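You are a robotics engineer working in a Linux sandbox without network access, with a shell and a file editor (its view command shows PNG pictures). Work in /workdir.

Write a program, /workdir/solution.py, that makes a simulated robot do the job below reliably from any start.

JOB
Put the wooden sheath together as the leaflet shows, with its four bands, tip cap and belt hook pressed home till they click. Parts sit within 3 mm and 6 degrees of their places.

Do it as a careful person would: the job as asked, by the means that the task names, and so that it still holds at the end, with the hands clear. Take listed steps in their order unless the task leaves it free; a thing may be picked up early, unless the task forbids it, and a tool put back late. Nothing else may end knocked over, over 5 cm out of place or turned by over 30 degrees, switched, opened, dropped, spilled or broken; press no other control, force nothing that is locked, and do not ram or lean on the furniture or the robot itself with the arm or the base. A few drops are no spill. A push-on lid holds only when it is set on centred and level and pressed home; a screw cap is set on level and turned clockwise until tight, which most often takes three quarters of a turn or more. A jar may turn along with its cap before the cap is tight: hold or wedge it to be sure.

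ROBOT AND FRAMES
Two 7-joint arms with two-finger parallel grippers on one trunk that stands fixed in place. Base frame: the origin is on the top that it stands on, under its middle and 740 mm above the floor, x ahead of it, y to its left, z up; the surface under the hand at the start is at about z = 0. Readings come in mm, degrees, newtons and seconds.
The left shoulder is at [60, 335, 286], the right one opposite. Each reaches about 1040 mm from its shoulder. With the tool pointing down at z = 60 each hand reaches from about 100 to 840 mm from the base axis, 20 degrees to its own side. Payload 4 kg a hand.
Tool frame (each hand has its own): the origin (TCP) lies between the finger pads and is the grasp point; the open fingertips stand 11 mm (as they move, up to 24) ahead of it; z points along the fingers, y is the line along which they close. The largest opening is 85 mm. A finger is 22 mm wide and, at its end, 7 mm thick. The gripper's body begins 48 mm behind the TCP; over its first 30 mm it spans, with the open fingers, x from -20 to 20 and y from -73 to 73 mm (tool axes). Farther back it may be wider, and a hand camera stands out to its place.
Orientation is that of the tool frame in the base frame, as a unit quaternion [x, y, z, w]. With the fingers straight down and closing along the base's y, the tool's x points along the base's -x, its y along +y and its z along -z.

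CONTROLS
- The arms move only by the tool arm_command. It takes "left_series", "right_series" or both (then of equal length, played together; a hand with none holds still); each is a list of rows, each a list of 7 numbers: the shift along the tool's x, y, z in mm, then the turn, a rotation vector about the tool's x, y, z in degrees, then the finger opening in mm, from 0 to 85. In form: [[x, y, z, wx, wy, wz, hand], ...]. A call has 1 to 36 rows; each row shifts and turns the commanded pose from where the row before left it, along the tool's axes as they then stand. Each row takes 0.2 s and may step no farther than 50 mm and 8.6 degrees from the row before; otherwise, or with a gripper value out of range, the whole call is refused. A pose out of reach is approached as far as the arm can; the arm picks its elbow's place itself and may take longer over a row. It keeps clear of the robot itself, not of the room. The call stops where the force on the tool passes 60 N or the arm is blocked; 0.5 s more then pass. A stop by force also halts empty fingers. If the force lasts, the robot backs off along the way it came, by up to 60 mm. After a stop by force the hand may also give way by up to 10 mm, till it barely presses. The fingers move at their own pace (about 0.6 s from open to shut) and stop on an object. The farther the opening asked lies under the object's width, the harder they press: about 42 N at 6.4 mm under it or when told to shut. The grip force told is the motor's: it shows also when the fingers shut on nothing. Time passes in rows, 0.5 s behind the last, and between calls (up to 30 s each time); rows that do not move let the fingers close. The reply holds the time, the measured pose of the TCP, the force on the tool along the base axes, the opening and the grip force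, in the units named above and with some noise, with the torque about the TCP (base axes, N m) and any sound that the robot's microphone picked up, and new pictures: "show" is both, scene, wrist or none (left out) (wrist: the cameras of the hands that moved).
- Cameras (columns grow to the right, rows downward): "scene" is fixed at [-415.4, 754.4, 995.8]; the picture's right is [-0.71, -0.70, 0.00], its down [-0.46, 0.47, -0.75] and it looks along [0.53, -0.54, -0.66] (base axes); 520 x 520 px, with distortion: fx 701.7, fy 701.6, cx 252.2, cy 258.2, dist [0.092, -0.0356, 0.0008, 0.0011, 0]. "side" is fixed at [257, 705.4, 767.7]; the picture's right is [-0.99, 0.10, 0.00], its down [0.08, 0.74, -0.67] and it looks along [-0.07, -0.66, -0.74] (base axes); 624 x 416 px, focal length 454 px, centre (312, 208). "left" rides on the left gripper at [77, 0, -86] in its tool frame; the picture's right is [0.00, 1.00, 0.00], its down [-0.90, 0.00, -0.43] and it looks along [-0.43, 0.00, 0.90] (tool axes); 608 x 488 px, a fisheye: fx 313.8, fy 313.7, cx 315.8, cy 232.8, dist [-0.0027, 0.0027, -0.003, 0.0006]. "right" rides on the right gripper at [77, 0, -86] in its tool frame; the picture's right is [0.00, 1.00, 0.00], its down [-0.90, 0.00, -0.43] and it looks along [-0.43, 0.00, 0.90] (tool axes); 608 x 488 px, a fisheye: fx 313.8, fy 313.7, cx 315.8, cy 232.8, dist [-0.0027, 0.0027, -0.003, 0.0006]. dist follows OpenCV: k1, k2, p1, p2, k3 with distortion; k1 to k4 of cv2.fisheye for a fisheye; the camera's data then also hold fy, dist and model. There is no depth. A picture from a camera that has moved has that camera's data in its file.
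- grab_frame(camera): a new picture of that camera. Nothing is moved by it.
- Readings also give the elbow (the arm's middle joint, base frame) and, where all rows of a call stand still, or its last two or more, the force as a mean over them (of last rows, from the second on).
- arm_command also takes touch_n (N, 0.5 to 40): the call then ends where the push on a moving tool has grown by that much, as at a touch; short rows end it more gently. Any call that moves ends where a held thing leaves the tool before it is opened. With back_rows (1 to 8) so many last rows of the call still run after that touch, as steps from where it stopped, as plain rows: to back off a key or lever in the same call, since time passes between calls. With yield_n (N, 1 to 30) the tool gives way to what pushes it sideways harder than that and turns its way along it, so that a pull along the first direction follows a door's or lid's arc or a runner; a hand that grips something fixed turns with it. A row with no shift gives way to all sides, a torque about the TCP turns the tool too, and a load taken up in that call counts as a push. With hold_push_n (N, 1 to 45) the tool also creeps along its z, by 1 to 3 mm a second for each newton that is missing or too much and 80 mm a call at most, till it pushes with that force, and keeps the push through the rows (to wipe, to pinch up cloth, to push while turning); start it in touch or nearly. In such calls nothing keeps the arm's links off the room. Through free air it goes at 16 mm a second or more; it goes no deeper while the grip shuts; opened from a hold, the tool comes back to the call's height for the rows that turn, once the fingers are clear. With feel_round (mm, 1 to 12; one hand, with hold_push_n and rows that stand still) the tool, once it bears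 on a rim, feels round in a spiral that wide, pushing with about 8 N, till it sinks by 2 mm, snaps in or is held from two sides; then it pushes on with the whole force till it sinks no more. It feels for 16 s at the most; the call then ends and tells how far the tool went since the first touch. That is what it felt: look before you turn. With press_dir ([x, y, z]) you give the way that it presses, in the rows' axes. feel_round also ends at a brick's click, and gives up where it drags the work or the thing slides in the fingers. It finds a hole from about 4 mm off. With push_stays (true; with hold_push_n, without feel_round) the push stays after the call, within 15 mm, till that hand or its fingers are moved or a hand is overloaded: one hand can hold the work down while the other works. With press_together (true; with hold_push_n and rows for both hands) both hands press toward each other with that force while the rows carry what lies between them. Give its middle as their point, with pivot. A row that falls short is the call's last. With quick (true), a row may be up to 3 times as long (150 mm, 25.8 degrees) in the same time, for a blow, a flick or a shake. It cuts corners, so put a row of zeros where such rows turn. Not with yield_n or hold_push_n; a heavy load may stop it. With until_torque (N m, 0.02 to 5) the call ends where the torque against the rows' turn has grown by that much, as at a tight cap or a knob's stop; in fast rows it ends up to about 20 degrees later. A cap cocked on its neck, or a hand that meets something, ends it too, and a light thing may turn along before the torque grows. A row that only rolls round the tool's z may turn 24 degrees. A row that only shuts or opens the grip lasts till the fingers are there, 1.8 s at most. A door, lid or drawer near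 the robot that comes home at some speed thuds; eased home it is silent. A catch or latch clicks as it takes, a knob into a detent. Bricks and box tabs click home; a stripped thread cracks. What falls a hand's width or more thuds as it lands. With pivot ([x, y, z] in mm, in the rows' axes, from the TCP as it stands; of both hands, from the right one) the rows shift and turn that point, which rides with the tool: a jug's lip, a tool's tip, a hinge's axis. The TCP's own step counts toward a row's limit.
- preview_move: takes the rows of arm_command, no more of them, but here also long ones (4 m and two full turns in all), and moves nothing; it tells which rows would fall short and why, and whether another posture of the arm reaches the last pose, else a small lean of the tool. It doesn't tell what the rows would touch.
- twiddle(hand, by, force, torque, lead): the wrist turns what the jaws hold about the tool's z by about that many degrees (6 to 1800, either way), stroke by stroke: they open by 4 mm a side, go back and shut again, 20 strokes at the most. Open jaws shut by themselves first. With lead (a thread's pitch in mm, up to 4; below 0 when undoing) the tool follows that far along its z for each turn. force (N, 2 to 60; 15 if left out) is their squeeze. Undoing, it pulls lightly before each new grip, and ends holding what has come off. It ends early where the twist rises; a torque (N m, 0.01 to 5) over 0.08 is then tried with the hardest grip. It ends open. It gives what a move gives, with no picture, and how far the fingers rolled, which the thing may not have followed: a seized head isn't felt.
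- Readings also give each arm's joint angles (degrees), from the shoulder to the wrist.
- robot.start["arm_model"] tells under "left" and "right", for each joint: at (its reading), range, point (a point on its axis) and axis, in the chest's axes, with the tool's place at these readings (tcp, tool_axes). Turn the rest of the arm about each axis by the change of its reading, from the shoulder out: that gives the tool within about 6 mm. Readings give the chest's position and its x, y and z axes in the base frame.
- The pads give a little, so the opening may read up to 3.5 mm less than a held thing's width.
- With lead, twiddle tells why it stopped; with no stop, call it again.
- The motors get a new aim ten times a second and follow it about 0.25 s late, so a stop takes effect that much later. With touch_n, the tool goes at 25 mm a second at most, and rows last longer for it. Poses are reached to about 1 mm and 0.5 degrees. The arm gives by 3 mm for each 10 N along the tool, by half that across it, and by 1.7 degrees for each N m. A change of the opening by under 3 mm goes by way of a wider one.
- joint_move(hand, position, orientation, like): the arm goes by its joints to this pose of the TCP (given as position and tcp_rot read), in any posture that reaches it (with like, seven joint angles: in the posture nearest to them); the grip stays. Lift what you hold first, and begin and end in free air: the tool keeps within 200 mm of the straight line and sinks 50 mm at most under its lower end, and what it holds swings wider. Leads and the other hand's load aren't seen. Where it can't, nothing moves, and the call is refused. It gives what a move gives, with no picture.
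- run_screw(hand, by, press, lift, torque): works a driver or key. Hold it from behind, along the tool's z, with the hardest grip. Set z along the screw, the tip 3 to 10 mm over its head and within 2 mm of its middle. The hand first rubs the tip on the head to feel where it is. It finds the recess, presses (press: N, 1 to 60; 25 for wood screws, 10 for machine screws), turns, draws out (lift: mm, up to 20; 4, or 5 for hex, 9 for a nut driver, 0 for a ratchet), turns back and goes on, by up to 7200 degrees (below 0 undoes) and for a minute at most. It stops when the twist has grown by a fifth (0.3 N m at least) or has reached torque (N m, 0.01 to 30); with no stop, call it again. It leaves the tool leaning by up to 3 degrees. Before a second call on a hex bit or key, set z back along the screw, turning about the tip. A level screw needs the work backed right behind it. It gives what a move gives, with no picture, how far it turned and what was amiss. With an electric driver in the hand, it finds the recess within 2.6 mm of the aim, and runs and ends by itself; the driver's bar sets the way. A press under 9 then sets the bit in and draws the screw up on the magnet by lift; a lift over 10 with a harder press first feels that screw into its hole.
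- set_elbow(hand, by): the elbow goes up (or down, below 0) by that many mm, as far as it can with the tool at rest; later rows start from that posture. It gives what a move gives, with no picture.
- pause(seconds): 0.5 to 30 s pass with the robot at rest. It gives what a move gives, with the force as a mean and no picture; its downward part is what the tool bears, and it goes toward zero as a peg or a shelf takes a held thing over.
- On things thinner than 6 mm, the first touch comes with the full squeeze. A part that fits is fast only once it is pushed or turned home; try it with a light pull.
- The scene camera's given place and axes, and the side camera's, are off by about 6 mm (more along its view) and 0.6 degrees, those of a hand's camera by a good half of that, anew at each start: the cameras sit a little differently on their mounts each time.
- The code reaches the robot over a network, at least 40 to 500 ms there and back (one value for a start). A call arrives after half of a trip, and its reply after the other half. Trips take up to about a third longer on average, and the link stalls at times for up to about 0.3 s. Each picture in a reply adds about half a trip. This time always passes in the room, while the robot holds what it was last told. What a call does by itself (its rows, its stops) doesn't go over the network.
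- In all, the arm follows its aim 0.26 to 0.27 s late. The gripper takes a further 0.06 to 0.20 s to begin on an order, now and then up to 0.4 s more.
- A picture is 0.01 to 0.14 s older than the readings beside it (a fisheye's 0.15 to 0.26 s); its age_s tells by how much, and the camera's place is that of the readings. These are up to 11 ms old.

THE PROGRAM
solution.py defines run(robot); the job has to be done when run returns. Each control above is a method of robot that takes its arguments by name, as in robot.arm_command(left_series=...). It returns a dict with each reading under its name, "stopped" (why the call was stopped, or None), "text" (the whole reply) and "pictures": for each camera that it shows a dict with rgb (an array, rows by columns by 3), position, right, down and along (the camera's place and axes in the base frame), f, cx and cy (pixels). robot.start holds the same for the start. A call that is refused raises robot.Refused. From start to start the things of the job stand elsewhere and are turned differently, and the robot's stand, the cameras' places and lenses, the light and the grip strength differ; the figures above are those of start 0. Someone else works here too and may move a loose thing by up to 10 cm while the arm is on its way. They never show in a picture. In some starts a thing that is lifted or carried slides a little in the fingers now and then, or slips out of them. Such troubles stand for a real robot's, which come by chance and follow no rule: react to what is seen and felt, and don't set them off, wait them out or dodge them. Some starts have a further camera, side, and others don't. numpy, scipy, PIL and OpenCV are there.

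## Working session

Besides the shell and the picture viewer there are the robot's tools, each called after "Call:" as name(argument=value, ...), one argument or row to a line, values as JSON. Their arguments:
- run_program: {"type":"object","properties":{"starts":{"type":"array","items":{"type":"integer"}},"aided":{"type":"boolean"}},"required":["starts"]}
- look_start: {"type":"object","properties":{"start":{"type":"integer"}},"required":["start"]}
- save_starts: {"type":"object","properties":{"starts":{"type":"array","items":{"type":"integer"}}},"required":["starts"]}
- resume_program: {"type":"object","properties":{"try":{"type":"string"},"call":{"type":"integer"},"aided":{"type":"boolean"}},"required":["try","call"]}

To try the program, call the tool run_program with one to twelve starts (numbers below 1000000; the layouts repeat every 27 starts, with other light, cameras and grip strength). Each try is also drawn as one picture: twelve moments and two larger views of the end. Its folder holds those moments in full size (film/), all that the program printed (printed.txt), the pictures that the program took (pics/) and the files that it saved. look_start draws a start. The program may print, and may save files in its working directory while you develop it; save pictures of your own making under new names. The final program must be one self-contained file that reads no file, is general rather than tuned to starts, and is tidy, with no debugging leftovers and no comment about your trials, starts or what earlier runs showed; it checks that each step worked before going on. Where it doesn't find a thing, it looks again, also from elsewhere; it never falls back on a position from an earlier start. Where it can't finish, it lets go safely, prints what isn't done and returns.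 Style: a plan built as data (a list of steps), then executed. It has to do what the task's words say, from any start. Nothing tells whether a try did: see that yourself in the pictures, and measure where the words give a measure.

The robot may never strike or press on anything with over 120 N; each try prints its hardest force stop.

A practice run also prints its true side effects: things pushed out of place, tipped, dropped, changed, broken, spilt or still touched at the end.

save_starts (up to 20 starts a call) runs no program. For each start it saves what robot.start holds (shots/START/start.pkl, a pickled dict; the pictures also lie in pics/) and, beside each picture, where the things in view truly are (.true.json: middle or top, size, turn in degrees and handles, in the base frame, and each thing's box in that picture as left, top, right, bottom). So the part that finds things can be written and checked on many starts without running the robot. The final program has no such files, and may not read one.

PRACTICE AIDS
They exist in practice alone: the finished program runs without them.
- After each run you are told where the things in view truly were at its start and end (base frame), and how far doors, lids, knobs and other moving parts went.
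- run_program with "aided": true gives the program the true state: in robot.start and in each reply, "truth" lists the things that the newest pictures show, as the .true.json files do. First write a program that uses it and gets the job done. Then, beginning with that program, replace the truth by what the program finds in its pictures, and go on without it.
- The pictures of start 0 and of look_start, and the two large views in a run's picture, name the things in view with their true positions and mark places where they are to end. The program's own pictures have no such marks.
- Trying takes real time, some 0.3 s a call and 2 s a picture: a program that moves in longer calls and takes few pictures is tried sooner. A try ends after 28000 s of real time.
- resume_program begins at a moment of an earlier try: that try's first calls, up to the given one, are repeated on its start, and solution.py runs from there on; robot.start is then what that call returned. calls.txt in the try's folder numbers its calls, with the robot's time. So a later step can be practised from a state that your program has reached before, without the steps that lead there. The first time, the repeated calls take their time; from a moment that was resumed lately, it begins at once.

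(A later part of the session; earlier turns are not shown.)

```bash
cd /workdir && cat src/90_plan.py dev/trace.py dev/ed.py dev/fv.py dev/st.py; nproc; free -g
```

```text
# ---------------------------------------------------------------- the plan

MOST_TRIES = 8      # of one step


@dataclass
class Step:
    name: str
    done: callable
    action: callable
    tries: int = 0


def inspect(bench):
    look_over(bench)
    bench.inspected = all(part.home for part in (*bench.brass, bench.hook))


def make_plan(bench):
    """The leaflet's steps in their order, each with the test that tells whether it is done."""
    def pegs_in():
        return sum(peg.carrier is bench.body for peg in bench.pegs)

    plan = [Step("look the table over", lambda: bench.surveyed, survey)]
    plan += [Step(f"put peg {count} in", lambda count=count: pegs_in() >= count, set_peg) for count in (1, 2, 3, 4)]
    plan += [Step("lay the front on the pegs", lambda: bench.body.shape is SHEATH, set_front)]
    for part in bench.brass:
        plan += [Step(f"slide {part.shape.name} on", lambda part=part: part.carrier is bench.body, functools.partial(thread, part=part)),
                 Step(f"press {part.shape.name} home", lambda part=part: part.home, functools.partial(press, part=part))]
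    return plan + [Step("put the belt hook in", lambda: bench.hook.carrier is bench.body, set_hook),
                   Step("press the belt hook home", lambda: bench.hook.home, press_hook),
                   Step("check the finished sheath", lambda: bench.inspected, inspect)]


def note_drops(bench):
    """Account for what has slipped out of the fingers."""
    for hand in bench.hands:
        if hand.load:
            hand.grip(0.0)
        if hand.load and not hand.has_load():
            thing, hand.load = hand.load, None
            if on_sheath(bench, thing):
                thing.ride(bench.body)
            elif thing is bench.body and on_sheath(bench, hand.other.load):
                thing.ride(hand.other)
            else:
                thing.lose()


def set_aside(bench, hand):
    """Put the held thing back where it was taken from, or failing that down where it is."""
    try:
        put_down(bench, hand.grasp)
    except Trouble:
        thing = hand.load
        hand.rise(-max(placed(thing.pose, thing.shape.points)[:, 2].min(), 0), 5, touch_n=4)
        let_go(hand, min(hand.width + 14, WIDE_OPEN))
        thing.lose()
        hand.rise(HOVER, 12)


def free_hands(bench):
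    """After trouble: leave on the table whatever the hands hold, and draw them clear."""
    note_drops(bench)
    for hand in bench.hands:
        if not hand.load:
            hand.grip(hand.opening or min(hand.width + 14, WIDE_OPEN))
            hand.rise(max(70 - hand.tool[2, 3], 0), 12)
        elif on_sheath(bench, hand.load, -25) and not on_sheath(bench, hand.load):
            hand.move(shift(*35 * bench.body.pose[:3, 0]) @ hand.tool, 5, touch_n=10)
    if any(on_sheath(bench, hand.load) for hand in bench.hands):
        lay_down(bench)
    for hand in sorted(bench.hands, key=lambda hand: hand.load is not bench.body):
        if hand.load:
            set_aside(bench, hand)


def start_afresh(bench):
    """Trust no place any more, and look the table over again."""
    for thing in bench.known():
        if not thing.carrier:
            thing.lost = True
    bench.surveyed = bench.stand_chosen = False


def heed_pops(bench):
    """A pop means that a part has come loose; which one is not known, so all are pressed again."""
    if "pop" in bench.rig.heard:
        bench.inspected = False
        for part in (*bench.brass, bench.hook):
            part.home = False
    bench.rig.heard.clear()


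def run(robot):
    bench = Bench(robot)
    plan = make_plan(bench)
    while (step := next((step for step in plan if not step.done()), None)) and step.tries < MOST_TRIES:
        step.tries += 1
        try:
            step.action(bench)
        except (Trouble, robot.Refused) as trouble:
            print(f"{step.name}: {trouble}")
            free_hands(bench)
            if step.tries % 3 == 0:
                start_afresh(bench)
        heed_pops(bench)
    for hand in bench.hands:
        hand.rise(max(150 - hand.tool[2, 3], 0))
    left = [step.name for step in plan if not step.done()]
    print("Not done: " + ", ".join(left) if left else "The sheath is put together.")
import pickle as _pk, time as _tm, os as _os, sys as _sys
from PIL import Image as _Im
np.set_printoptions(suppress=True, linewidth=200, precision=1, floatmode='fixed')
_LOG = open('trace.txt', 'w'); _N = [0]; _V = [0]; _B = [None]; _FITS = []; _RESUME = None; _PICS = {}; _HEARD = []; _VIEWS = []
def _log(*a, **k): print(*a, file=_LOG, flush=True, **k)
class _Rec:
    def __init__(s, r): s.r = r; s.start = r.start; s.Refused = r.Refused
    def __getattr__(s, n):
        f = getattr(s.r, n)
        def g(**kw):
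            out = f(**kw); _N[0] += 1
            if n == 'arm_command':
                how = {k: v for k, v in kw.items() if 'series' not in k}
                extra = [l.replace('the force on the tool changed by as much as was asked', 'force').replace('stopped in ', '').split('; the commanded')[0][:200] for l in out['text'].split('\n') if not l.startswith(('left_', 'right_', 'chest', 'time', 'left joints', 'right joints')) and 'joints allow' not in l]
                for h in ('left', 'right'):
                    if h + '_series' in kw and (how or extra or _V[0]):
                        _log('     ', _N[0], h[0], np.array(out[h + '_position']), 'F', np.array(out.get(h + '_mean force', out[h + '_force'])), 'w', out[h + '_gripper_width'], 'touch' * ('touch_n' in how), extra or '')
            elif n == 'preview_move' and 'short' in out['text']: _log('      preview', out['text'][:150].replace('\n', ' '))
            if n == 'grab_frame': _PICS[id(out['pictures'][kw['camera']]['rgb'])] = _N[0]
            _HEARD.extend(f'{w.strip()}@{_N[0]}' for w in re.findall(r'heard:(.*)', out['text']))
            if out.get('truth'): s.truth = out['truth']
            return out
        return g
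def _wrap(name, tell=lambda *a, **k: ''):
    f = globals()[name]
    def g(*a, **k):
        _log(f'  {name} @{_N[0]}', tell(*a, **k)); return f(*a, **k)
    globals()[name] = g
def _g(g): return f'{g.hand.name} lean {np.degrees(np.arcsin(-g.tool[2, 0])):.0f} w{g.hold.width:.0f} open {g.opening:.0f} cost {g.cost:.1f} at {g.tool[:3, 3]} yaw {to_stance(g.tool)[3]:.0f}'
_wrap('take', lambda b, t, g: t.shape.name + ' ' + _g(g)); _wrap('put_down', lambda b, g: _g(g)); _wrap('sink'); _wrap('free_hands'); _wrap('start_afresh'); _wrap('press_down'); _wrap('lay_down'); _wrap('push_home'); _wrap('take_stock', lambda b, v: [t.shape.name for t in missing(b.things)])
_wrap('slide_along', lambda b, w, x, z: f'{place_on_sheath(b, w.load)} -> {x} {z}')
_settle = Hand.settle
def _s(h, goal, *a, **k):
    n = _N[0]; _settle(h, goal, *a, **k); _log(f'      settle x{_N[0] - n}', h.tool[:3, 3] - goal[:3, 3], to_six(h.tool @ inverse(goal))[3:])
Hand.settle = _s
_push = push_home
def push_home(*a):
    _V[0] = 1
    try: return _push(*a)
    finally: _V[0] = 0
_fit = fit
def fit(shape, pose, views, *a, **k):
    out = _fit(shape, pose, views, *a, **k); who = _sys._getframe(1).f_code.co_name
    if who not in ('recognise', 'find_leaflet', '<listcomp>'):
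        ax = k.get('axes', pose); d = ax[:3, :3].T @ (placed(out[0], shape.middle) - placed(pose, shape.middle)); r = ax[:3, :3].T @ to_six(out[0] @ inverse(pose))[3:]
        _log(f'    fit#{len(_FITS)} {who} {shape.name} support {out[1]:.2f} d', d, r, 'at', placed(out[0], shape.middle), f'{heading(out[0]):.2f}', end=' ')
        T = getattr(_B[0].rig.robot, 'truth', None)
        if T:
            t = min(T, key=lambda t: norm(np.array(t['centre']) - placed(out[0], shape.middle))); _log('T', np.array(t['centre']).astype(int), int(t['yaw']), t['tilt'], end='')
        _log()
        _FITS.append(dict(who=who, shape=shape.name, before=pose, after=out[0], support=out[1], others=[(o.shape.name, o.pose) for o in k.get('others', ())], axes=ax,
                          views=[dict(id=id(v), rgb=v.rgb, focal=v.focal, centre=v.centre, fisheye=v.fisheye, bends=v.bends, pose=v.pose, tool=v.tool, opening=v.opening) for v in views[:2]]))
    return out
_recognise = recognise
def recognise(views, shape, near, floor, others, *a):
    out = _recognise(views, shape, near, floor, others, *a)
    if shape in (PEG, HOOK): _log(f'    recognise {shape.name} @{_N[0]}', near, f'{out[0]:.2f}', placed(out[1], shape.middle), f'yaw {heading(out[1]):.0f} up {out[1][2, 2]:.0f}')
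    return out
_visit = visit
def visit(bench, views, spots, shapes, floor, count):
    out = _visit(bench, views, spots, shapes, floor, count)
    if len(shapes) > 1:
        for r in out: _log('    found', np.array([100 * s for s, _ in r]).round().astype(int), placed(r[0][1], shapes[0].middle))
    return out
_picture = Hand.picture
def _p(h):
    v = _picture(h); _VIEWS.append((_N[0], h.name, v.tool, v.opening, h.mount)); return v
Hand.picture = _p
_calibrate = calibrate
def calibrate(h, *a):
    m = h.mount; g = _calibrate(h, *a); _log('    calibrate', h.name, len(a[0]), g, h.mount[:3, 3] - m[:3, 3], to_six(h.mount @ inverse(m))[3:] * 10); return g
_likeness = likeness
def likeness(view, shape, pose, *a):
    out = _likeness(view, shape, pose, *a); who = _sys._getframe(2).f_code.co_name
    if who == 'check_pegs' or (who == 'look_over' and shape is HOOK): _log(f'      likeness {shape.name} {out[0]:.2f}')
    return out
_look_over = look_over
def look_over(b):
    _look_over(b); _log('    seats', np.array([p.seat[0, 3] - BRASS_SEATS[p.shape][0] for p in b.brass if p.carrier is b.body]))
_SH = {s.name: s for s in (BACK, FRONT, SHEATH, PEG, CAP, HOOK, PLATE, LEAFLET, *BANDS)}
def _all(b): return [b.body, b.front, b.hook, *b.pegs, *b.brass, b.plate, b.leaflet]
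def _save(b):
    A = _all(b)
    _pk.dump(dict(things=[(t.shape.name, t.seat, t.lost, t.home, A.index(t.carrier) if t.carrier in A else None, t in b.things) for t in A], mounts=[h.mount for h in b.hands], openings=[h.opening for h in b.hands], active=b.hands.index(b.active)), open(f'state_{_N[0]}.pkl', 'wb'))
def _load(b, f):
    S = _pk.load(open(f, 'rb')); A = _all(b); _N[0] = int(f.split('_')[-1][:-4])
    for t, (n, seat, lost, home, c, _) in zip(A, S['things']): t.shape, t.seat, t.lost, t.home, t.carrier = _SH[n], seat, lost, home, None if c is None else A[c]
    b.things = [t for t, s in zip(A, S['things']) if s[-1]]; b.note_leaflet(b.leaflet.pose); b.surveyed = True; b.active = b.hands[S['active']]
    for h, m, o in zip(b.hands, S['mounts'], S['openings']): h.mount, h.opening = m, o
_make_plan = make_plan
def make_plan(bench):
    _B[0] = bench
    if _RESUME: _load(bench, _RESUME)
    plan = _make_plan(bench)
    for step in plan:
        def act(b, step=step, f=step.action):
            _log(f'== {step.name} @{_N[0]} t={b.rig.reply["time"]:.0f} cpu={_tm.process_time():.0f}')
            if b.surveyed: _save(b)
            try: f(b)
            except Trouble as e: _log('  TROUBLE', e, f'@{_N[0]}'); raise
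        step.action = act
    return plan
_run = run
def run(robot):
    if _RESUME:
        robot.start.setdefault('pictures', {})
        if not all(h in robot.start['pictures'] for h in ('left', 'right')):
            for h in ('left', 'right'): robot.start['pictures'][h] = _pk.load(open('/workdir/shots/0/start.pkl', 'rb'))['pictures'][h]
    try: _run(_Rec(robot))
    finally:
        import cv2 as _c
        seen = {}
        for F in _FITS:
            for v in F['views']: v['rgb'] = seen.setdefault(id(v['rgb']), _c.imencode('.png', v['rgb'])[1])
        _pk.dump(_FITS, open('fits.pkl', 'wb')); _pk.dump((_VIEWS, {h.name: h.mount for h in _B[0].hands}), open('views.pkl', 'wb')); print('cpu', round(_tm.process_time()), 'heard', ' '.join(_HEARD))
def sub(f, a, b, n=1):
    s = open(f'/workdir/src/{f}.py').read(); assert s.count(a) >= 1, (f, a); open(f'/workdir/src/{f}.py', 'w').write(s.replace(a, b) if n == 0 else s.replace(a, b, n))
def cut(f, a, b, new):
    s = open(f'/workdir/src/{f}.py').read(); i = s.index(a); j = s.index(b, i + 1) if b else len(s); open(f'/workdir/src/{f}.py', 'w').write(s[:i] + new + s[j:])
import sys,pickle,glob; sys.path.insert(0,'/workdir/dev')
from lib import *
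from ov import *
from sheet import sheet
np.set_printoptions(suppress=True,linewidth=170,precision=2)
SH={s.name:s for s in (BACK,FRONT,SHEATH,PEG,CAP,HOOK,PLATE,LEAFLET,*BANDS)}
class H: pass
def mk(d):
    v=View.__new__(View); v.rgb=cv2.imdecode(d['rgb'],1); v.images={}
    for k in('focal','centre','fisheye','bends','tool','opening'): setattr(v,k,d[k])
    v.hand=H(); v.hand.mount=inverse(d['tool'])@d['pose']; return v
def fits(run):
    F=pickle.load(open(glob.glob(f'/workdir/runs/{run}*/fits.pkl')[0],'rb'))
    return F
def get(f): return SH[f['shape']],[mk(d) for d in f['views']],[Thing(SH[n],p) for n,p in f['others']]
if __name__=='__main__':
    F=fits(sys.argv[1]); ims=[]; half=int(sys.argv[2])
    for k in sys.argv[3:]:
        f=F[int(k)]; sh,V,O=get(f)
        for v in V:
            P=placed(f['after'],visible_outline(v,sh,f['after'],O)[0])
            ims.append(overlay(v,[P],1) if not half else overlay(v,[P],max(1,round(200/half)),(placed(f['after'],sh.middle),half)))
    sheet(ims,'/workdir/pics/a.png',min(len(ims),3 if not half else 4))
from stub import *
import lib
_SH = {s.name: s for s in (BACK, FRONT, SHEATH, PEG, CAP, HOOK, PLATE, LEAFLET, *BANDS)}
def _all(b): return [b.body, b.front, b.hook, *b.pegs, *b.brass, b.plate, b.leaflet]
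def state(f):
    n=int(f.split('start')[1].split('/')[0])%27; b=Bench(Stub(n)); S = pickle.load(open(f, 'rb')); A = _all(b)
    for t, (n, seat, lost, home, c, _) in zip(A, S['things']): t.shape, t.seat, t.lost, t.home, t.carrier = _SH[n], seat, lost, home, None if c is None else A[c]
    b.things = [t for t, s in zip(A, S['things']) if s[-1]]; b.note_leaflet(b.leaflet.pose); b.surveyed = True; b.active = b.hands[S['active']]
    return b
2
               total        used        free      shared  buff/cache   available
Mem:               3           0           3           0           0           3
Swap:              0           0           0
```

```bash
cd /workdir && ls runs | tail -12 && ls runs/030_start1 | head -50 && grep -n "==\|TROUBLE" runs/030_start1/trace.txt | head -60
```

```text
025_start9
026_start14
026_start15
026_start18
026_start6
026_start9
027_start13
028_start13
029_start13
029_start3
030_start1
030_start3
calls.txt
film
film.png
fits.pkl
pics
printed.txt
solution.py
state_1013.pkl
state_1062.pkl
state_1118.pkl
state_1173.pkl
state_1227.pkl
state_1278.pkl
state_1330.pkl
state_149.pkl
state_1500.pkl
state_1547.pkl
state_171.pkl
state_1712.pkl
state_1757.pkl
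state_1808.pkl
state_192.pkl
state_1978.pkl
state_2027.pkl
state_2080.pkl
state_2251.pkl
state_2298.pkl
state_355.pkl
state_376.pkl
state_400.pkl
state_565.pkl
state_583.pkl
state_605.pkl
state_626.pkl
state_649.pkl
state_671.pkl
state_698.pkl
state_710.pkl
state_750.pkl
state_809.pkl
state_856.pkl
state_914.pkl
state_958.pkl
trace.txt
views.pkl
1:== look the table over @0 t=0 cpu=2
22:== put peg 1 in @149 t=243 cpu=40
28:  TROUBLE the peg does not sit in the fingers as it should @161
34:== put peg 1 in @171 t=277 cpu=40
40:  TROUBLE the peg does not sit in the fingers as it should @182
46:== put peg 1 in @192 t=308 cpu=41
52:  TROUBLE the peg does not sit in the fingers as it should @204
59:== look the table over @215 t=341 cpu=42
80:== put peg 1 in @355 t=561 cpu=75
86:  TROUBLE the peg does not sit in the fingers as it should @366
92:== put peg 1 in @376 t=593 cpu=76
98:  TROUBLE the peg does not sit in the fingers as it should @390
104:== put peg 1 in @400 t=627 cpu=77
110:  TROUBLE the peg does not sit in the fingers as it should @413
117:== look the table over @423 t=660 cpu=77
138:== put peg 1 in @565 t=889 cpu=113
152:== put peg 2 in @583 t=916 cpu=114
158:  TROUBLE the peg does not sit in the fingers as it should @594
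164:== put peg 2 in @605 t=950 cpu=115
178:== put peg 3 in @626 t=979 cpu=116
184:  TROUBLE the peg does not sit in the fingers as it should @639
190:== put peg 3 in @649 t=1015 cpu=117
204:== put peg 4 in @671 t=1046 cpu=117
218:== lay the front on the pegs @698 t=1088 cpu=118
230:  TROUBLE the front is not where it was @706
232:== lay the front on the pegs @710 t=1105 cpu=120
256:== slide band 1 on @750 t=1160 cpu=123
288:== press band 1 home @809 t=1271 cpu=127
321:== slide band 2 on @856 t=1357 cpu=128
361:== slide band 3 on @914 t=1464 cpu=129
368:  TROUBLE the sheath has shifted @941
374:== slide band 3 on @958 t=1539 cpu=131
409:  TROUBLE the band 3 did not click home @1005
416:== press band 3 home @1013 t=1636 cpu=132
446:  TROUBLE the band 3 did not click home @1054
453:== press band 2 home @1062 t=1721 cpu=134
488:== press band 1 home @1118 t=1817 cpu=135
518:  TROUBLE the band 1 did not click home @1165
525:== press band 1 home @1173 t=1912 cpu=136
560:== press band 2 home @1227 t=2006 cpu=138
595:== press band 3 home @1278 t=2096 cpu=139
625:  TROUBLE the band 3 did not click home @1322
632:== press band 3 home @1330 t=2188 cpu=140
662:  TROUBLE the band 3 did not click home @1373
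670:== look the table over @1381 t=2279 cpu=141
681:== press band 3 home @1500 t=2465 cpu=156
711:  TROUBLE the band 3 did not click home @1539
718:== press band 2 home @1547 t=2552 cpu=159
748:  TROUBLE the band 2 did not click home @1591
756:== look the table over @1599 t=2645 cpu=160
767:== press band 2 home @1712 t=2821 cpu=178
802:== press band 3 home @1757 t=2905 cpu=181
832:  TROUBLE the band 3 did not click home @1800
839:== press band 3 home @1808 t=2995 cpu=182
869:  TROUBLE the band 3 did not click home @1853
877:== look the table over @1861 t=3089 cpu=184
888:== press band 3 home @1978 t=3271 cpu=202
918:  TROUBLE the band 3 did not click home @2019
925:== press band 2 home @2027 t=3361 cpu=206
955:  TROUBLE the band 2 did not click home @2072
```

View /workdir/start0/pics/000_side.png

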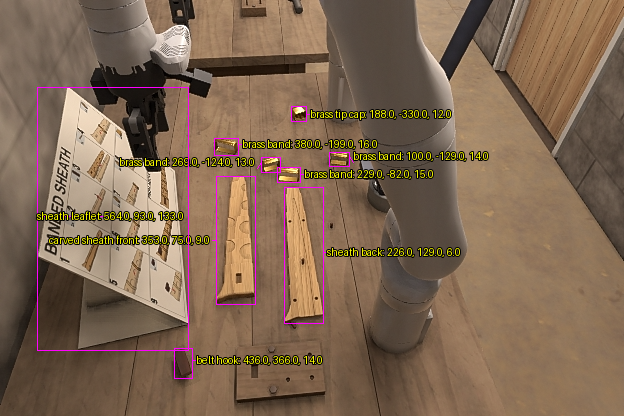

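```bash
cd /workdir && sed -n 218,362p runs/030_start1/trace.txt | cut -c1-190; head -c 1500 runs/030_start1/printed.txt | tail -c 300; tail -3 runs/030_start1/printed.txt
```

```text
== lay the front on the pegs @698 t=1088 cpu=118
    fit#50 confirm back support 0.96 d [ 0.1 -0.4 -0.0] [ 0.0 -0.0  0.0] at [627.5  72.3   5.5] 179.64 T [628  72   6] 166 90
      likeness peg 0.46
      likeness peg 0.42
      likeness peg 0.53
      likeness peg 0.50
      likeness peg 0.53
      likeness peg 0.44
      likeness peg 0.63
      likeness peg 0.54
  take @701 front right lean -15 w49 open 65 cost 0.3 at [591.0 -25.2  26.0] yaw 175
    fit#51 confirm front support 0.03 d [ 0.2  1.0 -0.0] [ 0.0 -0.0  0.9] at [580.1 -32.5   9.2] 176.07 T [534 -53   9] 177 0
  TROUBLE the front is not where it was @706
  free_hands @706 
== lay the front on the pegs @710 t=1105 cpu=120
    fit#52 confirm back support 0.97 d [-0.3  0.4 -0.0] [0.0 0.0 0.0] at [627.8  71.9   5.5] 179.65 T [628  72   6] 166 90
      likeness peg 0.50
      likeness peg 0.45
      likeness peg 0.51
      likeness peg 0.47
      likeness peg 0.52
      likeness peg 0.45
      likeness peg 0.60
      likeness peg 0.53
  take_stock @722 ['front']
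    fit#53 find_halves back support 0.84 d [-3.6  0.1  0.0] [-0.0  0.0  0.6] at [537.5 -52.2   5.5] 176.59 T [534 -53   9] 177 0
    fit#54 find_halves front support 0.92 d [-0.6  0.1 -0.0] [ 0.0 -0.0  0.6] at [534.5 -52.0   9.2] 176.58 T [534 -53   9] 177 0
  take @725 front right lean -15 w49 open 65 cost 0.3 at [545.0 -45.3  26.0] yaw 177
    fit#55 confirm front support 0.91 d [ 0.6  0.6 -0.0] [-0.0 -0.0  0.1] at [533.9 -52.5   9.2] 176.63 T [534 -53   9] 177 0
      731 r [544.3 -44.7  26.3] F [0.2 0.1 0.9] w 65.3 touch 
      settle x1 [ 0.3 -0.4  0.4] [ 0.2  0.0 -0.4]
    fit#56 look_in_hand front support 0.60 d [0.2 0.0 0.0] [ 0.0  0.1 -0.1] at [627.0 135.9  61.6] 179.52 T [627 135  61] 180 0
    fit#57 confirm back support 0.86 d [-0.0  0.0  0.0] [0.0 0.0 0.1] at [627.8  71.8   5.5] 179.78 T [628  72   6] 166 90
  sink @740 
      741 r [638.0  80.3  50.6] F [-0.3 -0.6 -1.3] w 49.2 touch 
      settle x4 [-0.1  0.3 -0.4] [ 0.2 -0.2  0.2]
      747 r [638.1  79.2  37.6] F [ 0.6  0.8 -0.8] w 49.2 touch 
    fit#58 confirm sheath support 0.89 d [ 0.3  0.1 -0.0] [ 0.0 -0.0  0.3] at [627.6  71.8  14.7] -179.93 T [628  71  20] -180 0
== slide band 1 on @750 t=1160 cpu=123
  take @750 sheath left lean -0 w53 open 69 cost 0.3 at [676.6  79.1  21.6] yaw -180
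    fit#59 confirm sheath support 0.78 d [ 1.1 -0.6  0.0] [-0.0  0.0 -0.1] at [626.4  72.3  14.7] 179.99 T [628  71  20] -180 0
      758 l [677.4  78.7  21.7] F [ 0.3 -0.1 -1.3] w 69.3 touch 
      settle x1 [ 0.6 -0.1  0.6] [0.2 0.3 0.2]
  put_down @762 left lean -0 w53 open 69 cost 0.3 at [567.2  31.0  21.6] yaw 90
      765 l [567.4  28.4  24.8] F [-0.2  0.5 -2.3] w 53.1 touch 
      settle x3 [-0.4  0.1  0.8] [0.1 0.1 0.0]
      769 l [567.7  30.9  22.0] F [-1.1 -1.0  2.0] w 53.1 touch 
  take @771 band 1 left lean 25 w58 open 74 cost 0.0 at [323.6 -81.4  23.7] yaw -169
    fit#60 confirm band 1 support 0.75 d [-0.5  0.3  0.0] [-0.0 -0.0 -0.6] at [312.2 -83.3  15.5] 10.44 T [313 -83  16] 13 90
      776 l [322.6 -81.2  24.8] F [-0.1 -0.1  0.4] w 74.1 touch 
      settle x1 [-0.4  0.1 -0.1] [-0.3 -0.1 -0.4]
  take @783 sheath right lean 25 w53 open 69 cost 0.7 at [567.2  23.5  24.3] yaw 90
    fit#61 confirm sheath support 0.79 d [-0.4 -0.2  0.0] [-0.0  0.0  0.5] at [560.2  79.6  14.7] 90.50 T [560  79  20] 91 0
      790 r [566.3  23.5  22.6] F [-1.0  0.3  0.2] w 69.0 touch 
      settle x1 [-0.5  0.3  0.4] [-0.0  0.0  0.2]
      795 l [564.6 279.7  64.0] F [-0.1 -0.2 -0.1] w 57.6 touch 
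    fit#62 look_in_hand sheath support 0.60 d [-1.1  0.0 -0.1] [0.0 0.1 0.2] at [561.7  80.1  60.5] 90.57 T [562  79  65] 91 0
    fit#63 look_in_hand band 1 support 0.48 d [-0.4  0.0 -0.1] [0.0 1.4 0.0] at [564.7 268.4  56.0] 90.53 T [565 270  57] 148 90
      settle x3 [-0.3  0.2 -0.2] [-0.2  0.0 -0.1]
  slide_along @800 [346.7   0.3   9.7] -> 336.5 9.9
      801 l [567.6 263.4  63.0] F [ 0.2 -0.8 -0.7] w 57.6 touch 
  slide_along @801 [335.7  -0.5  10.1] -> 326.5 14.5
      802 l [567.0 253.7  67.5] F [-0.3  0.4 -0.8] w 57.6 touch 
  slide_along @802 [326.2   0.6  13.6] -> 180.0 14.5
      803 l [568.6 108.2  68.1] F [ 0.1  0.9 -3.3] w 57.6 touch 
  lay_down @803 
      804 l [569.5 108.9  27.1] F [-0.7  1.7 -4.8] w 57.6 touch 
      804 r [568.1  24.4  29.7] F [ 0.6 -0.6  2.7] w 53.1 touch 
      805 l [569.4 108.3  24.0] F [-0.2 -1.5 -4.5] w 57.6 touch 
      805 r [568.0  23.9  26.4] F [-0.1  0.5  1.7] w 53.1 touch 
== press band 1 home @809 t=1271 cpu=127
    fit#64 confirm sheath support 0.94 d [-1.6 -0.5 -0.0] [-0.0 -0.0 -0.1] at [560.4  79.5  16.5] 90.61 T [560  79  22] 91 0
    fit#65 look_over band 1 support 0.23 d [-1.2 -0.0 -0.0] [ 0.0 -0.0  0.0] at [567.4  96.8  16.0] 90.61 T [570  98  16] 89 90
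    seats [103.8]
  take @818 sheath right lean 25 w58 open 74 cost 0.3 at [568.9 -40.6  25.3] yaw 91
    fit#66 confirm sheath support 0.70 d [ 1.1  0.1 -0.0] [ 0.0 -0.0 -0.1] at [560.3  80.5  16.5] 90.51 T [560  79  22] 91 0
      825 r [568.1 -39.3  25.7] F [0.4 0.2 0.0] w 73.5 touch 
      settle x1 [ 0.6 -0.3  0.1] [-0.2 -0.1 -0.1]
      831 l [565.7 108.5  26.6] F [ 0.1 -0.3  0.5] w 74.4 touch 
      settle x1 [ 0.3 -0.3 -0.3] [-0.1 -0.1 -0.1]
  push_home @834 
  slide_along @834 [180.0  -0.5  14.6] -> 81.5 14.5
      835 l [567.2   9.3  30.4] F [ 0.3  1.0 -3.3] w 57.3 touch 
      836 l [567.4   8.2  29.9] F [-0.0  0.5 -1.8] w 57.3  
      837 l [567.6   7.5  29.6] F [ 0.1  0.1 -0.6] w 57.3  
      838 l [567.1   7.2  30.1] F [ 0.9  0.5 -1.5] w 57.3  
      839 l [567.5   4.5  30.3] F [ 0.4  0.8 -2.0] w 57.3  
      840 l [567.1   3.7  29.8] F [ 0.8  2.1 -1.4] w 57.3  
      841 l [567.5   2.8  29.3] F [ 0.4  3.0 -1.3] w 57.3  
      842 l [567.3   2.3  29.6] F [ 1.4  4.2 -2.0] w 57.3  
      843 l [567.4   1.6  29.8] F [ 1.2  4.8 -2.0] w 57.3  
      844 l [567.6   1.3  29.4] F [ 0.8  5.7 -1.4] w 57.3  
      845 l [568.6  -0.3  29.4] F [ 0.1  6.8 -1.4] w 57.3  
      846 l [568.3  -0.5  29.2] F [ 0.8  6.8 -1.0] w 57.3  
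      847 l [568.5  -1.1  28.9] F [ 0.5  8.1 -1.3] w 57.3  
      848 l [568.7  -2.1  28.8] F [-0.1  9.1 -1.0] w 57.3  
      849 l [568.7  -2.7  29.1] F [ 0.3 10.2 -2.1] w 57.3  
      850 l [567.8  -0.9  28.6] F [ 0.7  8.3 -0.4] w 57.3  
  lay_down @850 
      851 l [567.7  -1.1  28.4] F [ 1.2  8.3 -1.1] w 57.3 touch 
      851 r [568.4 -45.1  30.8] F [-1.0 -6.8 -1.3] w 57.1 touch 
      852 l [568.8  -1.1  25.4] F [-0.2  8.2  1.7] w 57.3 touch 
      852 r [569.5 -44.9  27.4] F [-1.6 -8.0  3.9] w 57.1 touch 
== slide band 2 on @856 t=1357 cpu=128
  take @856 band 2 left lean 25 w53 open 69 cost 0.0 at [399.9 163.2  24.7] yaw -160
    fit#67 confirm band 2 support 0.73 d [-0.8  0.4  0.0] [-0.0 -0.0 -0.5] at [388.2 159.4  14.6] 19.06 T [389 159  15] -160 90
      865 l [398.8 163.4  26.4] F [-0.1 -0.1 -0.1] w 69.5 touch 
      settle x3 [ 0.0  0.8 -0.2] [-0.3  0.4  0.3]
  take @873 sheath right lean 25 w53 open 69 cost 0.7 at [569.0  19.1  26.1] yaw 90
    fit#68 confirm sheath support 0.72 d [2.6 0.3 0.0] [ 0.0  0.0 -0.1] at [561.0  78.1  16.5] 90.33 T [561  78  21] 91 0
      881 r [569.3  22.4  28.3] F [ 0.0 -1.0 -0.4] w 70.0 touch 
      settle x1 [0.2 0.4 0.4] [-0.0 -0.2 -0.3]
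      886 l [565.9 279.4  65.8] F [-0.4  0.3  0.3] w 53.2 touch 
    fit#69 look_in_hand sheath support 0.42 d [0.8 0.0 0.0] [-0.0  0.5 -0.1] at [560.3  77.0  60.7] 90.08 T [560  77  66] 90 0
    fit#70 look_in_hand band 2 support 0.51 d [-0.4  0.0 -0.0] [ 0.0  1.4 -0.0] at [566.0 267.2  56.0] 89.90 T [566 268  56] 0 90
      settle x2 [-0.1  0.3  0.5] [0.2 0.2 0.1]
  slide_along @890 [346.8   0.1  10.3] -> 336.5 9.9
      891 l [567.6 261.8  64.3] F [0.1 0.0 0.1] w 53.2 touch 
  slide_along @891 [336.3  -0.3  10.8] -> 326.5 13.600000000000001
      892 l [567.3 251.6  66.4] F [-0.3  0.4 -0.7] w 53.2 touch 
  push_home @892 
  slide_along @892 [326.2  -0.1  12.7] -> 146.5 13.600000000000001
      893 l [567.4  71.9  69.4] F [ 1.2  1.6 -2.9] w 53.2 touch 
      894 l [567.1  70.0  70.4] F [ 1.4  2.1 -4.8] w 53.2  
      895 l [567.3  69.1  70.2] F [ 0.5  2.0 -4.7] w 53.2  
      896 l [567.1  67.7  70.4] F [ 1.2  2.0 -5.6] w 53.2  
      897 l [567.5  67.1  69.5] F [ 0.7  2.6 -4.3] w 53.2  
      898 l [567.9  65.4  69.8] F [ 0.4  3.7 -5.1] w 53.2  
      899 l [568.0  65.3  69.2] F [ 0.5  4.1 -4.5] w 53.2  
      900 l [567.7  65.0  68.8] F [ 0.9  4.7 -4.0] w 53.2  
      901 l [567.7  64.2  69.1] F [ 1.0  5.3 -4.9] w 53.2  
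      902 l [568.1  63.3  69.1] F [ 0.6  6.7 -4.9] w 53.2  
      903 l [567.9  62.8  68.9] F [ 1.6  7.3 -5.1] w 53.2  
      904 l [568.6  61.8  69.1] F [ 0.9  8.4 -5.5] w 53.2  
      905 l [568.3  60.9  68.5] F [ 1.2  9.4 -4.7] w 53.2  
      906 l [568.4  60.4  68.8] F [ 1.5 10.0 -5.7] w 53.2  
      907 l [569.0  59.9  69.2] F [ 1.8 10.8 -5.7] w 53.2  
      908 l [568.6  61.2  69.1] F [ 1.7  8.0 -5.1] w 53.2  
  lay_down @908 
      909 l [569.3  61.3  27.6] F [ 1.7  9.5 -4.6] w 53.2 touch 
      909 r [569.6  15.2  30.6] F [-1.1 -8.8  2.2] w 53.0 touch 
      910 l [569.1  61.2  24.4] F [ 1.4  7.7 -1.9] w 53.2 touch 
      910 r [569.7  15.0  27.2] F [-1.4 -8.1  5.2] w 53.0 touch 
== slide band 3 on @914 t=1464 cpu=129
  take @914 band 3 left lean 25 w48 open 64 cost 0.3 at [289.6  30.6  25.7] yaw 168
d 2 home: the band 2 did not click home
press band 2 home: the band 2 did not click home
Not done: press band 2 home, press band 3 home, slide band 4 on, press band 4 home, slide tip cap on, press tip cap home, put the belt hook in, press the belt hook home, check the finished sheath
cpu 235 heard 
press band 2 home: the band 2 did not click home
Not done: press band 2 home, press band 3 home, slide band 4 on, press band 4 home, slide tip cap on, press tip cap home, put the belt hook in, press the belt hook home, check the finished sheath
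cpu 235 heard 
```

```bash
cd /workdir && ls runs; grep -l "snap" runs/*/printed.txt runs/*/trace.txt runs/*/calls.txt 2>/dev/null; for f in $(grep -l "snap" runs/*/printed.txt); do echo "## $f"; grep -B4 -A2 "snap" $f | cut -c1-200 | head -24; done
```

```text
003_start14
004_start0
005_start0
006_start0
007_start0
008_start0
009_start0
010_start0
011_start0
012_start0
013_start0
014_start0
015_start0
016_start0
017_start0
018_start0
019_start0
020_start0
021_start0
022_start1
022_start2
022_start3
022_start4
022_start5
022_start6
023_start0
024_start0
024_start1
024_start8
025_start10
025_start11
025_start12
025_start13
025_start14
025_start2
025_start3
025_start4
025_start5
025_start6
025_start7
025_start9
026_start14
026_start15
026_start18
026_start6
026_start9
027_start13
028_start13
029_start13
029_start3
030_start1
030_start3
runs/012_start0/printed.txt
runs/019_start0/printed.txt
## runs/012_start0/printed.txt
   left [349.9, 125.8, 83.3] [0.5, 0.4, -2.9]
r [350.3  64.   82.4] err [0.3 0.5 0.2] [-0.  -0.3 -0.1] F [0.3, -0.3, 0.6] M [0.01, 0.06, 0.01] w 58.2 q7 -89.6 t 236.7 
   left [349.7, 125.8, 83.2] [0.3, 0.2, -3.6]
  TRUTH [('ass band', [350.0, 75.0, 74.0], 18.0, 90, [58.0, 90.0]), ('ass band', [229.0, -82.0, 15.0], -101.0, 90, [0.0, 30.0]), ('ass band', [100.0, -129.0, 14.0], -100.0, 90, [0.0, 28.0]), ('ass ban
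r [351.1  82.2  82.3] err [ 1.1 -6.3  0.1] [ 0.1 -0.2 -0.3] F [0.3, 0.0, 0.3] M [0.0, 0.05, -0.07] w 58.2 q7 -92.6 t 239.5 ['heard: snap', 'stopped in row 9 (right hand): the force on the tool changed
r [350.9  83.5  81.7] err [-0.2 -0.7 -0.6] [0. 0. 0.] F [1.1, -2.4, 1.4] M [0.05, 0.04, -0.08] w 58.2 q7 -92.5 t 240.8 
   left [350.3, 129.6, 82.5] [-2.2, 3.0, -4.3] [0.76, -2.17, 1.3] [75.   1.  13.7]
## runs/019_start0/printed.txt
r [350.4  81.3  81.9] err [ 0.2 -3.1 -0.1] [-0.1 -0.3  0.3] F [1.0, -1.7, -0.3] M [0.0, 0.05, -0.03] w 58.0 q7 -92.1 t 269.2 
    F [1.01, -1.42, 0.3] 47.3
r [350.6  82.2  81.9] err [ 0.4 -3.2 -0.1] [-0.2 -0.2  0.4] F [0.4, -2.9, -0.6] M [0.03, 0.0, 0.02] w 58.0 q7 -92.3 t 270.4 
    F [1.22, -2.25, 0.14] 46.8
r [351.2  83.1  82. ] err [ 1.  -3.3  0. ] [ 0.1 -0.3  0.3] F [1.3, -3.7, 0.4] M [0.08, 0.02, -0.08] w 58.0 q7 -92.1 t 271.6 ['heard: snap']
    F [0.91, -2.59, 0.37] 46.0
r [351.1  83.6  81.8] err [ 0.9 -3.8 -0.2] [-0.1 -0.3  0.2] F [1.0, -3.6, 0.6] M [-0.04, 0.02, 0.03] w 58.0 q7 -92.4 t 272.9 
--
r [350.6  82.1  81.6] err [ 0.4 -3.3 -0.4] [-0.3 -0.3  0.3] F [1.4, -1.6, -0.3] M [-0.03, 0.06, -0.05] w 58.0 q7 -92.1 t 300.2 
    F [1.76, -2.22, 0.46] 46.9
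r [350.8  82.5  81.5] err [ 0.6 -3.9 -0.5] [-0.2 -0.2  0.4] F [0.6, -2.8, 0.4] M [-0.03, 0.05, -0.07] w 58.0 q7 -92.2 t 301.4 
    F [1.34, -2.64, 0.46] 46.8
r [350.8  83.3  81.7] err [ 0.6 -4.1 -0.3] [-0.1 -0.3  0.2] F [2.2, -4.2, 0.1] M [0.0, 0.04, -0.06] w 58.0 q7 -92.2 t 302.6 ['heard: snap']
    F [1.93, -3.34, 0.66] 46.0
r [351.   84.   81.6] err [ 0.8 -4.4 -0.4] [-0.1 -0.3  0.3] F [2.2, -3.8, 0.3] M [0.11, 0.01, -0.04] w 58.0 q7 -92.3 t 303.9 
```

```bash
cd /workdir && cut -c1-220 runs/019_start0/printed.txt | grep -v TRUTH | sed -n 1,110p; grep -c . runs/029_start13/trace.txt; grep -n "push_home" -A18 runs/029_start13/trace.txt runs/029_start3/trace.txt | head -40
```

```text
r [351.1  86.4  81.4] err [-0.2  0.9  0.1] [ 0.   0.  -0.2] F [0.4, -9.4, 2.1] M [0.09, 0.02, 0.06] w 58.0 q7 -93.4 t 248.1 
    F [1.12, -10.25, 1.95] 46.0
r [351.4  85.9  81.2] err [ 0.1  2.4 -0.1] [-0.  -0.2 -0. ] F [0.9, -8.3, 3.1] M [0.11, 0.05, 0.07] w 58.0 q7 -93.1 t 249.3 
    F [0.77, -8.16, 2.42] 45.9
r [351.1  85.   81.3] err [-0.2  3.5  0. ] [ 0.1 -0.1 -0. ] F [0.1, -6.3, 2.1] M [0.04, 0.02, 0.03] w 58.0 q7 -93.0 t 250.6 
    F [0.99, -6.08, 2.23] 45.9
r [350.9  83.9  81.4] err [-0.4  4.4  0.1] [ 0.1 -0.1 -0.1] F [0.7, -4.3, 1.8] M [0.02, 0.01, 0.05] w 58.0 q7 -92.9 t 251.8 
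    F [0.85, -4.16, 2.17] 45.9
r [351.   82.8  81.8] err [-0.3  5.3  0.5] [ 0.1 -0.1 -0.1] F [1.0, -1.7, 1.3] M [-0.03, 0.05, 0.0] w 58.0 q7 -92.7 t 253.1 
    F [0.94, -2.49, 1.69] 46.0
r [350.6  82.   82.1] err [-0.7  6.5  0.8] [ 0.1 -0.1 -0.1] F [1.4, 0.4, 0.9] M [-0.08, 0.02, -0.05] w 58.0 q7 -92.7 t 254.3 
    F [1.53, -0.15, 0.46] 46.1
r [350.3  81.3  81.6] err [-1.   7.8  0.3] [ 0.2 -0.1 -0.1] F [2.1, 2.4, 0.9] M [-0.03, 0.04, -0.08] w 58.0 q7 -92.2 t 255.5 
    F [2.15, 2.33, 1.42] 45.9
r [350.2  80.4  82. ] err [-1.1  8.9  0.7] [ 0.2 -0.1 -0.1] F [1.6, 4.0, 0.4] M [-0.03, 0.02, -0.1] w 58.0 q7 -92.2 t 256.8 
    F [2.04, 4.55, 0.48] 46.1
r [350.5  79.4  82.2] err [0.3 1.  0.2] [-0.  -0.2  0.2] F [2.4, 6.7, 1.6] M [0.02, 0.11, -0.2] w 58.0 q7 -91.7 t 258.0 
    F [2.32, 6.66, 1.36] 46.1
r [350.7  74.   81.7] err [ 0.5 -2.4 -0.3] [-0.1 -0.3  0.4] F [0.7, 0.3, 0.8] M [0.02, 0.05, -0.02] w 58.0 q7 -90.8 t 259.2 ['heard: pop']
    F [1.56, 0.71, 1.26] 54.3
r [350.4  74.4  81.9] err [ 0.2 -3.  -0.1] [-0.1 -0.3  0.3] F [1.9, -1.9, 0.7] M [0.02, 0.05, -0.03] w 58.0 q7 -90.9 t 260.5 
    F [1.39, -0.66, 0.92] 54.3
r [350.8  75.4  81.8] err [ 0.6 -3.  -0.2] [-0.1 -0.2  0.5] F [0.8, -1.3, 2.0] M [0.04, 0.0, -0.04] w 58.0 q7 -91.1 t 261.7 
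    F [1.16, -0.73, 0.75] 53.1
r [350.8  77.1  81.9] err [ 0.6 -2.3 -0.1] [-0.1 -0.3  0.4] F [0.1, 0.0, 1.4] M [0.03, 0.02, 0.01] w 58.0 q7 -91.3 t 262.9 
    F [0.55, -0.26, 0.39] 51.2
r [350.8  78.3  81.8] err [ 0.6 -2.1 -0.2] [-0.1 -0.3  0.4] F [0.2, -1.1, 0.2] M [0.01, -0.04, 0.03] w 58.0 q7 -91.5 t 264.2 
    F [0.0, -0.13, 0.2] 50.0
r [350.9  78.3  81.8] err [ 0.7 -3.1 -0.2] [-0.1 -0.3  0.4] F [0.4, -0.4, -0.7] M [0.0, 0.01, -0.03] w 58.0 q7 -91.5 t 265.4 
    F [0.03, -0.04, 0.26] 50.0
r [350.8  79.6  81.6] err [ 0.6 -2.8 -0.4] [-0.1 -0.3  0.4] F [0.5, 0.0, 0.2] M [0.03, 0.01, 0.03] w 58.0 q7 -91.7 t 266.7 
    F [-0.03, -0.14, 0.34] 48.7
r [350.8  81.   81.8] err [ 0.6 -2.4 -0.2] [-0.1 -0.3  0.4] F [0.3, -1.2, -0.3] M [-0.01, 0.07, -0.02] w 58.0 q7 -91.9 t 267.9 
    F [0.01, -0.67, 0.04] 47.4
r [350.4  81.3  81.9] err [ 0.2 -3.1 -0.1] [-0.1 -0.3  0.3] F [1.0, -1.7, -0.3] M [0.0, 0.05, -0.03] w 58.0 q7 -92.1 t 269.2 
    F [1.01, -1.42, 0.3] 47.3
r [350.6  82.2  81.9] err [ 0.4 -3.2 -0.1] [-0.2 -0.2  0.4] F [0.4, -2.9, -0.6] M [0.03, 0.0, 0.02] w 58.0 q7 -92.3 t 270.4 
    F [1.22, -2.25, 0.14] 46.8
r [351.2  83.1  82. ] err [ 1.  -3.3  0. ] [ 0.1 -0.3  0.3] F [1.3, -3.7, 0.4] M [0.08, 0.02, -0.08] w 58.0 q7 -92.1 t 271.6 ['heard: snap']
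    F [0.91, -2.59, 0.37] 46.0
r [351.1  83.6  81.8] err [ 0.9 -3.8 -0.2] [-0.1 -0.3  0.2] F [1.0, -3.6, 0.6] M [-0.04, 0.02, 0.03] w 58.0 q7 -92.4 t 272.9 
    F [1.26, -4.39, 0.18] 45.9
r [350.9  84.   81.8] err [ 0.7 -4.4 -0.2] [-0.1 -0.3  0.2] F [0.7, -5.1, 0.5] M [0.25, 0.02, -0.19] w 58.0 q7 -92.5 t 274.1 
    F [1.4, -4.7, 0.17] 45.7
r [351.3  84.5  81.6] err [ 1.1 -4.9 -0.4] [-0.1 -0.3  0.2] F [1.5, -6.1, 0.7] M [0.0, -0.01, -0.03] w 58.0 q7 -92.6 t 275.4 
    F [1.03, -5.77, 0.91] 45.9
r [351.3  85.   81.5] err [ 1.1 -5.4 -0.5] [-0.1 -0.3  0.2] F [0.1, -6.1, 0.5] M [0.02, 0.01, 0.12] w 58.0 q7 -92.7 t 276.6 
    F [1.39, -7.03, 0.79] 46.0
r [351.3  85.5  81.3] err [ 1.1 -5.9 -0.7] [-0.2 -0.2  0.2] F [0.9, -7.4, 0.8] M [-0.02, 0.03, 0.07] w 58.0 q7 -92.7 t 277.9 
    F [1.21, -7.98, 1.42] 45.9
r [351.4  85.8  81.5] err [ 1.2 -6.6 -0.5] [-0.3 -0.2  0.4] F [1.6, -9.4, -0.5] M [0.14, -0.03, 0.0] w 58.0 q7 -93.0 t 279.1 
    F [1.39, -9.04, 0.52] 46.0
r [351.3  85.   81.5] err [ 1.1 -5.4 -0.5] [-0.2 -0.2  0.2] F [1.9, -7.2, 0.3] M [-0.01, 0.03, 0.0] w 58.0 q7 -92.7 t 280.3 
    F [1.18, -7.05, 0.81] 46.0
r [350.8  84.   81.4] err [ 0.6 -4.4 -0.6] [-0.2 -0.2  0.2] F [1.1, -5.4, 1.1] M [0.04, 0.0, -0.04] w 58.0 q7 -92.6 t 281.6 
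    F [1.42, -5.19, 0.45] 46.0
r [351.   83.3  81.7] err [ 0.8 -3.1 -0.3] [-0.2 -0.2  0.2] F [1.3, -3.1, -0.1] M [0.0, 0.06, -0.04] w 58.0 q7 -92.4 t 282.8 
    F [1.04, -3.18, 0.95] 45.9
r [351.   82.3  81.8] err [ 0.8 -2.1 -0.2] [-0.1 -0.3  0.2] F [0.0, -0.6, 0.0] M [-0.02, 0.07, -0.09] w 58.0 q7 -92.2 t 284.1 
    F [1.1, -0.76, 0.03] 46.0
r [350.4  81.   81.8] err [ 0.2 -1.4 -0.2] [-0.1 -0.3  0.2] F [1.9, 2.6, 0.5] M [-0.03, 0.08, -0.16] w 58.0 q7 -92.0 t 285.3 
    F [1.39, 2.57, -0.18] 46.1
r [350.1  80.1  82. ] err [-0.1 -0.3  0. ] [-0.1 -0.3  0.2] F [1.8, 3.6, 0.7] M [-0.04, 0.08, -0.14] w 58.0 q7 -91.9 t 286.5 
    F [1.76, 4.18, -0.24] 46.0
r [349.8  79.4  81.8] err [-0.4  1.  -0.2] [-0.  -0.4  0.2] F [1.6, 6.2, 0.0] M [-0.09, 0.1, -0.21] w 58.0 q7 -91.5 t 287.8 
    F [1.88, 6.25, 0.3] 45.9
r [350.6  74.3  81.1] err [ 0.4 -2.1 -0.9] [-0.1 -0.3  0.3] F [0.5, 0.4, 1.3] M [0.02, 0.03, -0.04] w 58.0 q7 -90.6 t 289.0 ['heard: pop']
    F [1.06, 0.73, 0.58] 54.1
r [350.3  74.6  81.2] err [ 0.1 -2.8 -0.8] [-0.1 -0.3  0.3] F [1.1, -1.5, 0.4] M [0.0, -0.02, -0.07] w 58.0 q7 -90.8 t 290.3 
    F [1.18, -0.71, 1.08] 54.0
r [350.3  76.3  81.5] err [ 0.1 -2.1 -0.5] [-0.1 -0.3  0.3] F [2.7, -0.4, 0.9] M [0.0, 0.02, -0.05] w 58.0 q7 -91.0 t 291.5 
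    F [0.99, -0.28, 0.48] 52.0
r [350.3  76.3  81.4] err [ 0.1 -3.1 -0.6] [-0.1 -0.3  0.3] F [0.9, -0.4, 0.6] M [0.02, 0.04, 0.0] w 58.0 q7 -91.0 t 292.7 
    F [1.06, 0.25, 0.48] 52.1
r [350.4  77.5  81.3] err [ 0.2 -2.9 -0.7] [-0.1 -0.3  0.3] F [1.2, 0.1, 0.6] M [-0.01, 0.04, -0.03] w 58.0 q7 -91.2 t 294.0 
    F [0.87, -0.49, 0.52] 51.0
r [350.4  79.1  81.6] err [ 0.2 -2.3 -0.4] [-0.1 -0.3  0.3] F [0.8, 0.8, 0.9] M [0.03, 0.04, 0.02] w 58.0 q7 -91.5 t 295.2 
    F [0.38, 0.07, 0.73] 49.2
r [350.   79.5  81.6] err [-0.2 -2.9 -0.4] [-0.1 -0.3  0.3] F [0.1, -1.0, -0.5] M [0.01, 0.01, -0.06] w 58.0 q7 -91.6 t 296.5 
    F [0.54, -0.63, 0.55] 49.1
r [350.4  80.9  81.6] err [ 0.2 -2.5 -0.4] [-0.1 -0.3  0.3] F [1.8, 0.3, 0.6] M [-0.02, -0.02, -0.04] w 58.0 q7 -91.8 t 297.7 
    F [1.01, 0.04, 0.04] 47.5
r [350.2  81.3  81.6] err [ 0.  -3.1 -0.4] [-0.1 -0.3  0.3] F [0.8, -1.2, 0.2] M [0.01, 0.03, 0.0] w 58.0 q7 -91.9 t 298.9 
    F [1.34, -0.84, 0.05] 47.4
r [350.6  82.1  81.6] err [ 0.4 -3.3 -0.4] [-0.3 -0.3  0.3] F [1.4, -1.6, -0.3] M [-0.03, 0.06, -0.05] w 58.0 q7 -92.1 t 300.2 
    F [1.76, -2.22, 0.46] 46.9
r [350.8  82.5  81.5] err [ 0.6 -3.9 -0.5] [-0.2 -0.2  0.4] F [0.6, -2.8, 0.4] M [-0.03, 0.05, -0.07] w 58.0 q7 -92.2 t 301.4 
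    F [1.34, -2.64, 0.46] 46.8
r [350.8  83.3  81.7] err [ 0.6 -4.1 -0.3] [-0.1 -0.3  0.2] F [2.2, -4.2, 0.1] M [0.0, 0.04, -0.06] w 58.0 q7 -92.2 t 302.6 ['heard: snap']
    F [1.93, -3.34, 0.66] 46.0
r [351.   84.   81.6] err [ 0.8 -4.4 -0.4] [-0.1 -0.3  0.3] F [2.2, -3.8, 0.3] M [0.11, 0.01, -0.04] w 58.0 q7 -92.3 t 303.9 
    F [1.74, -4.57, 0.4] 46.0
r [351.4  84.5  81.5] err [ 1.2 -4.9 -0.5] [-0.1 -0.3  0.3] F [0.7, -5.3, 0.7] M [0.13, 0.0, -0.02] w 58.0 q7 -92.4 t 305.1 
    F [1.37, -5.71, 0.85] 46.0
r [351.3  85.1  81.2] err [ 1.1 -5.3 -0.8] [-0.1 -0.3  0.3] F [0.4, -7.2, 0.6] M [0.11, 0.03, 0.01] w 58.0 q7 -92.5 t 306.3 
    F [1.66, -6.54, 0.69] 46.0
r [351.4  85.5  81.1] err [ 1.2 -5.9 -0.9] [-0.2 -0.2  0.2] F [2.1, -8.0, 0.7] M [0.12, 0.0, 0.02] w 58.0 q7 -92.6 t 307.6 
    F [2.35, -7.2, 0.33] 46.1
r [350.9  85.8  81.2] err [ 0.7 -6.6 -0.8] [-0.2 -0.2  0.2] F [2.6, -8.3, 0.1] M [-0.03, 0.0, 0.04] w 58.0 q7 -92.8 t 308.8 
    F [2.52, -8.1, 0.32] 45.9
137
```

```bash
cd /workdir && ls runs/030_start1/film runs/030_start1/pics | head -40; ls pics | head -80
```

```text
runs/030_start1/film:
00_0s.png
01_81s.png
02_178s.png
03_430s.png
04_730s.png
05_1002s.png
06_1370s.png
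07_1871s.png
08_2424s.png
09_2982s.png
10_3481s.png
11_3920s.png

runs/030_start1/pics:
000_left.json
000_left.png
000_right.json
000_right.png
000_scene.json
000_scene.png
000_side.json
000_side.png
013_left.json
013_left.png
024_right.json
024_right.png
029_right.json
029_right.png
036_right.json
036_right.png
041_right.json
041_right.png
049_left.json
049_left.png
053_left.json
053_left.png
056_left.json
056_left.png
062_left.json
a.png
b.png
c.png
```

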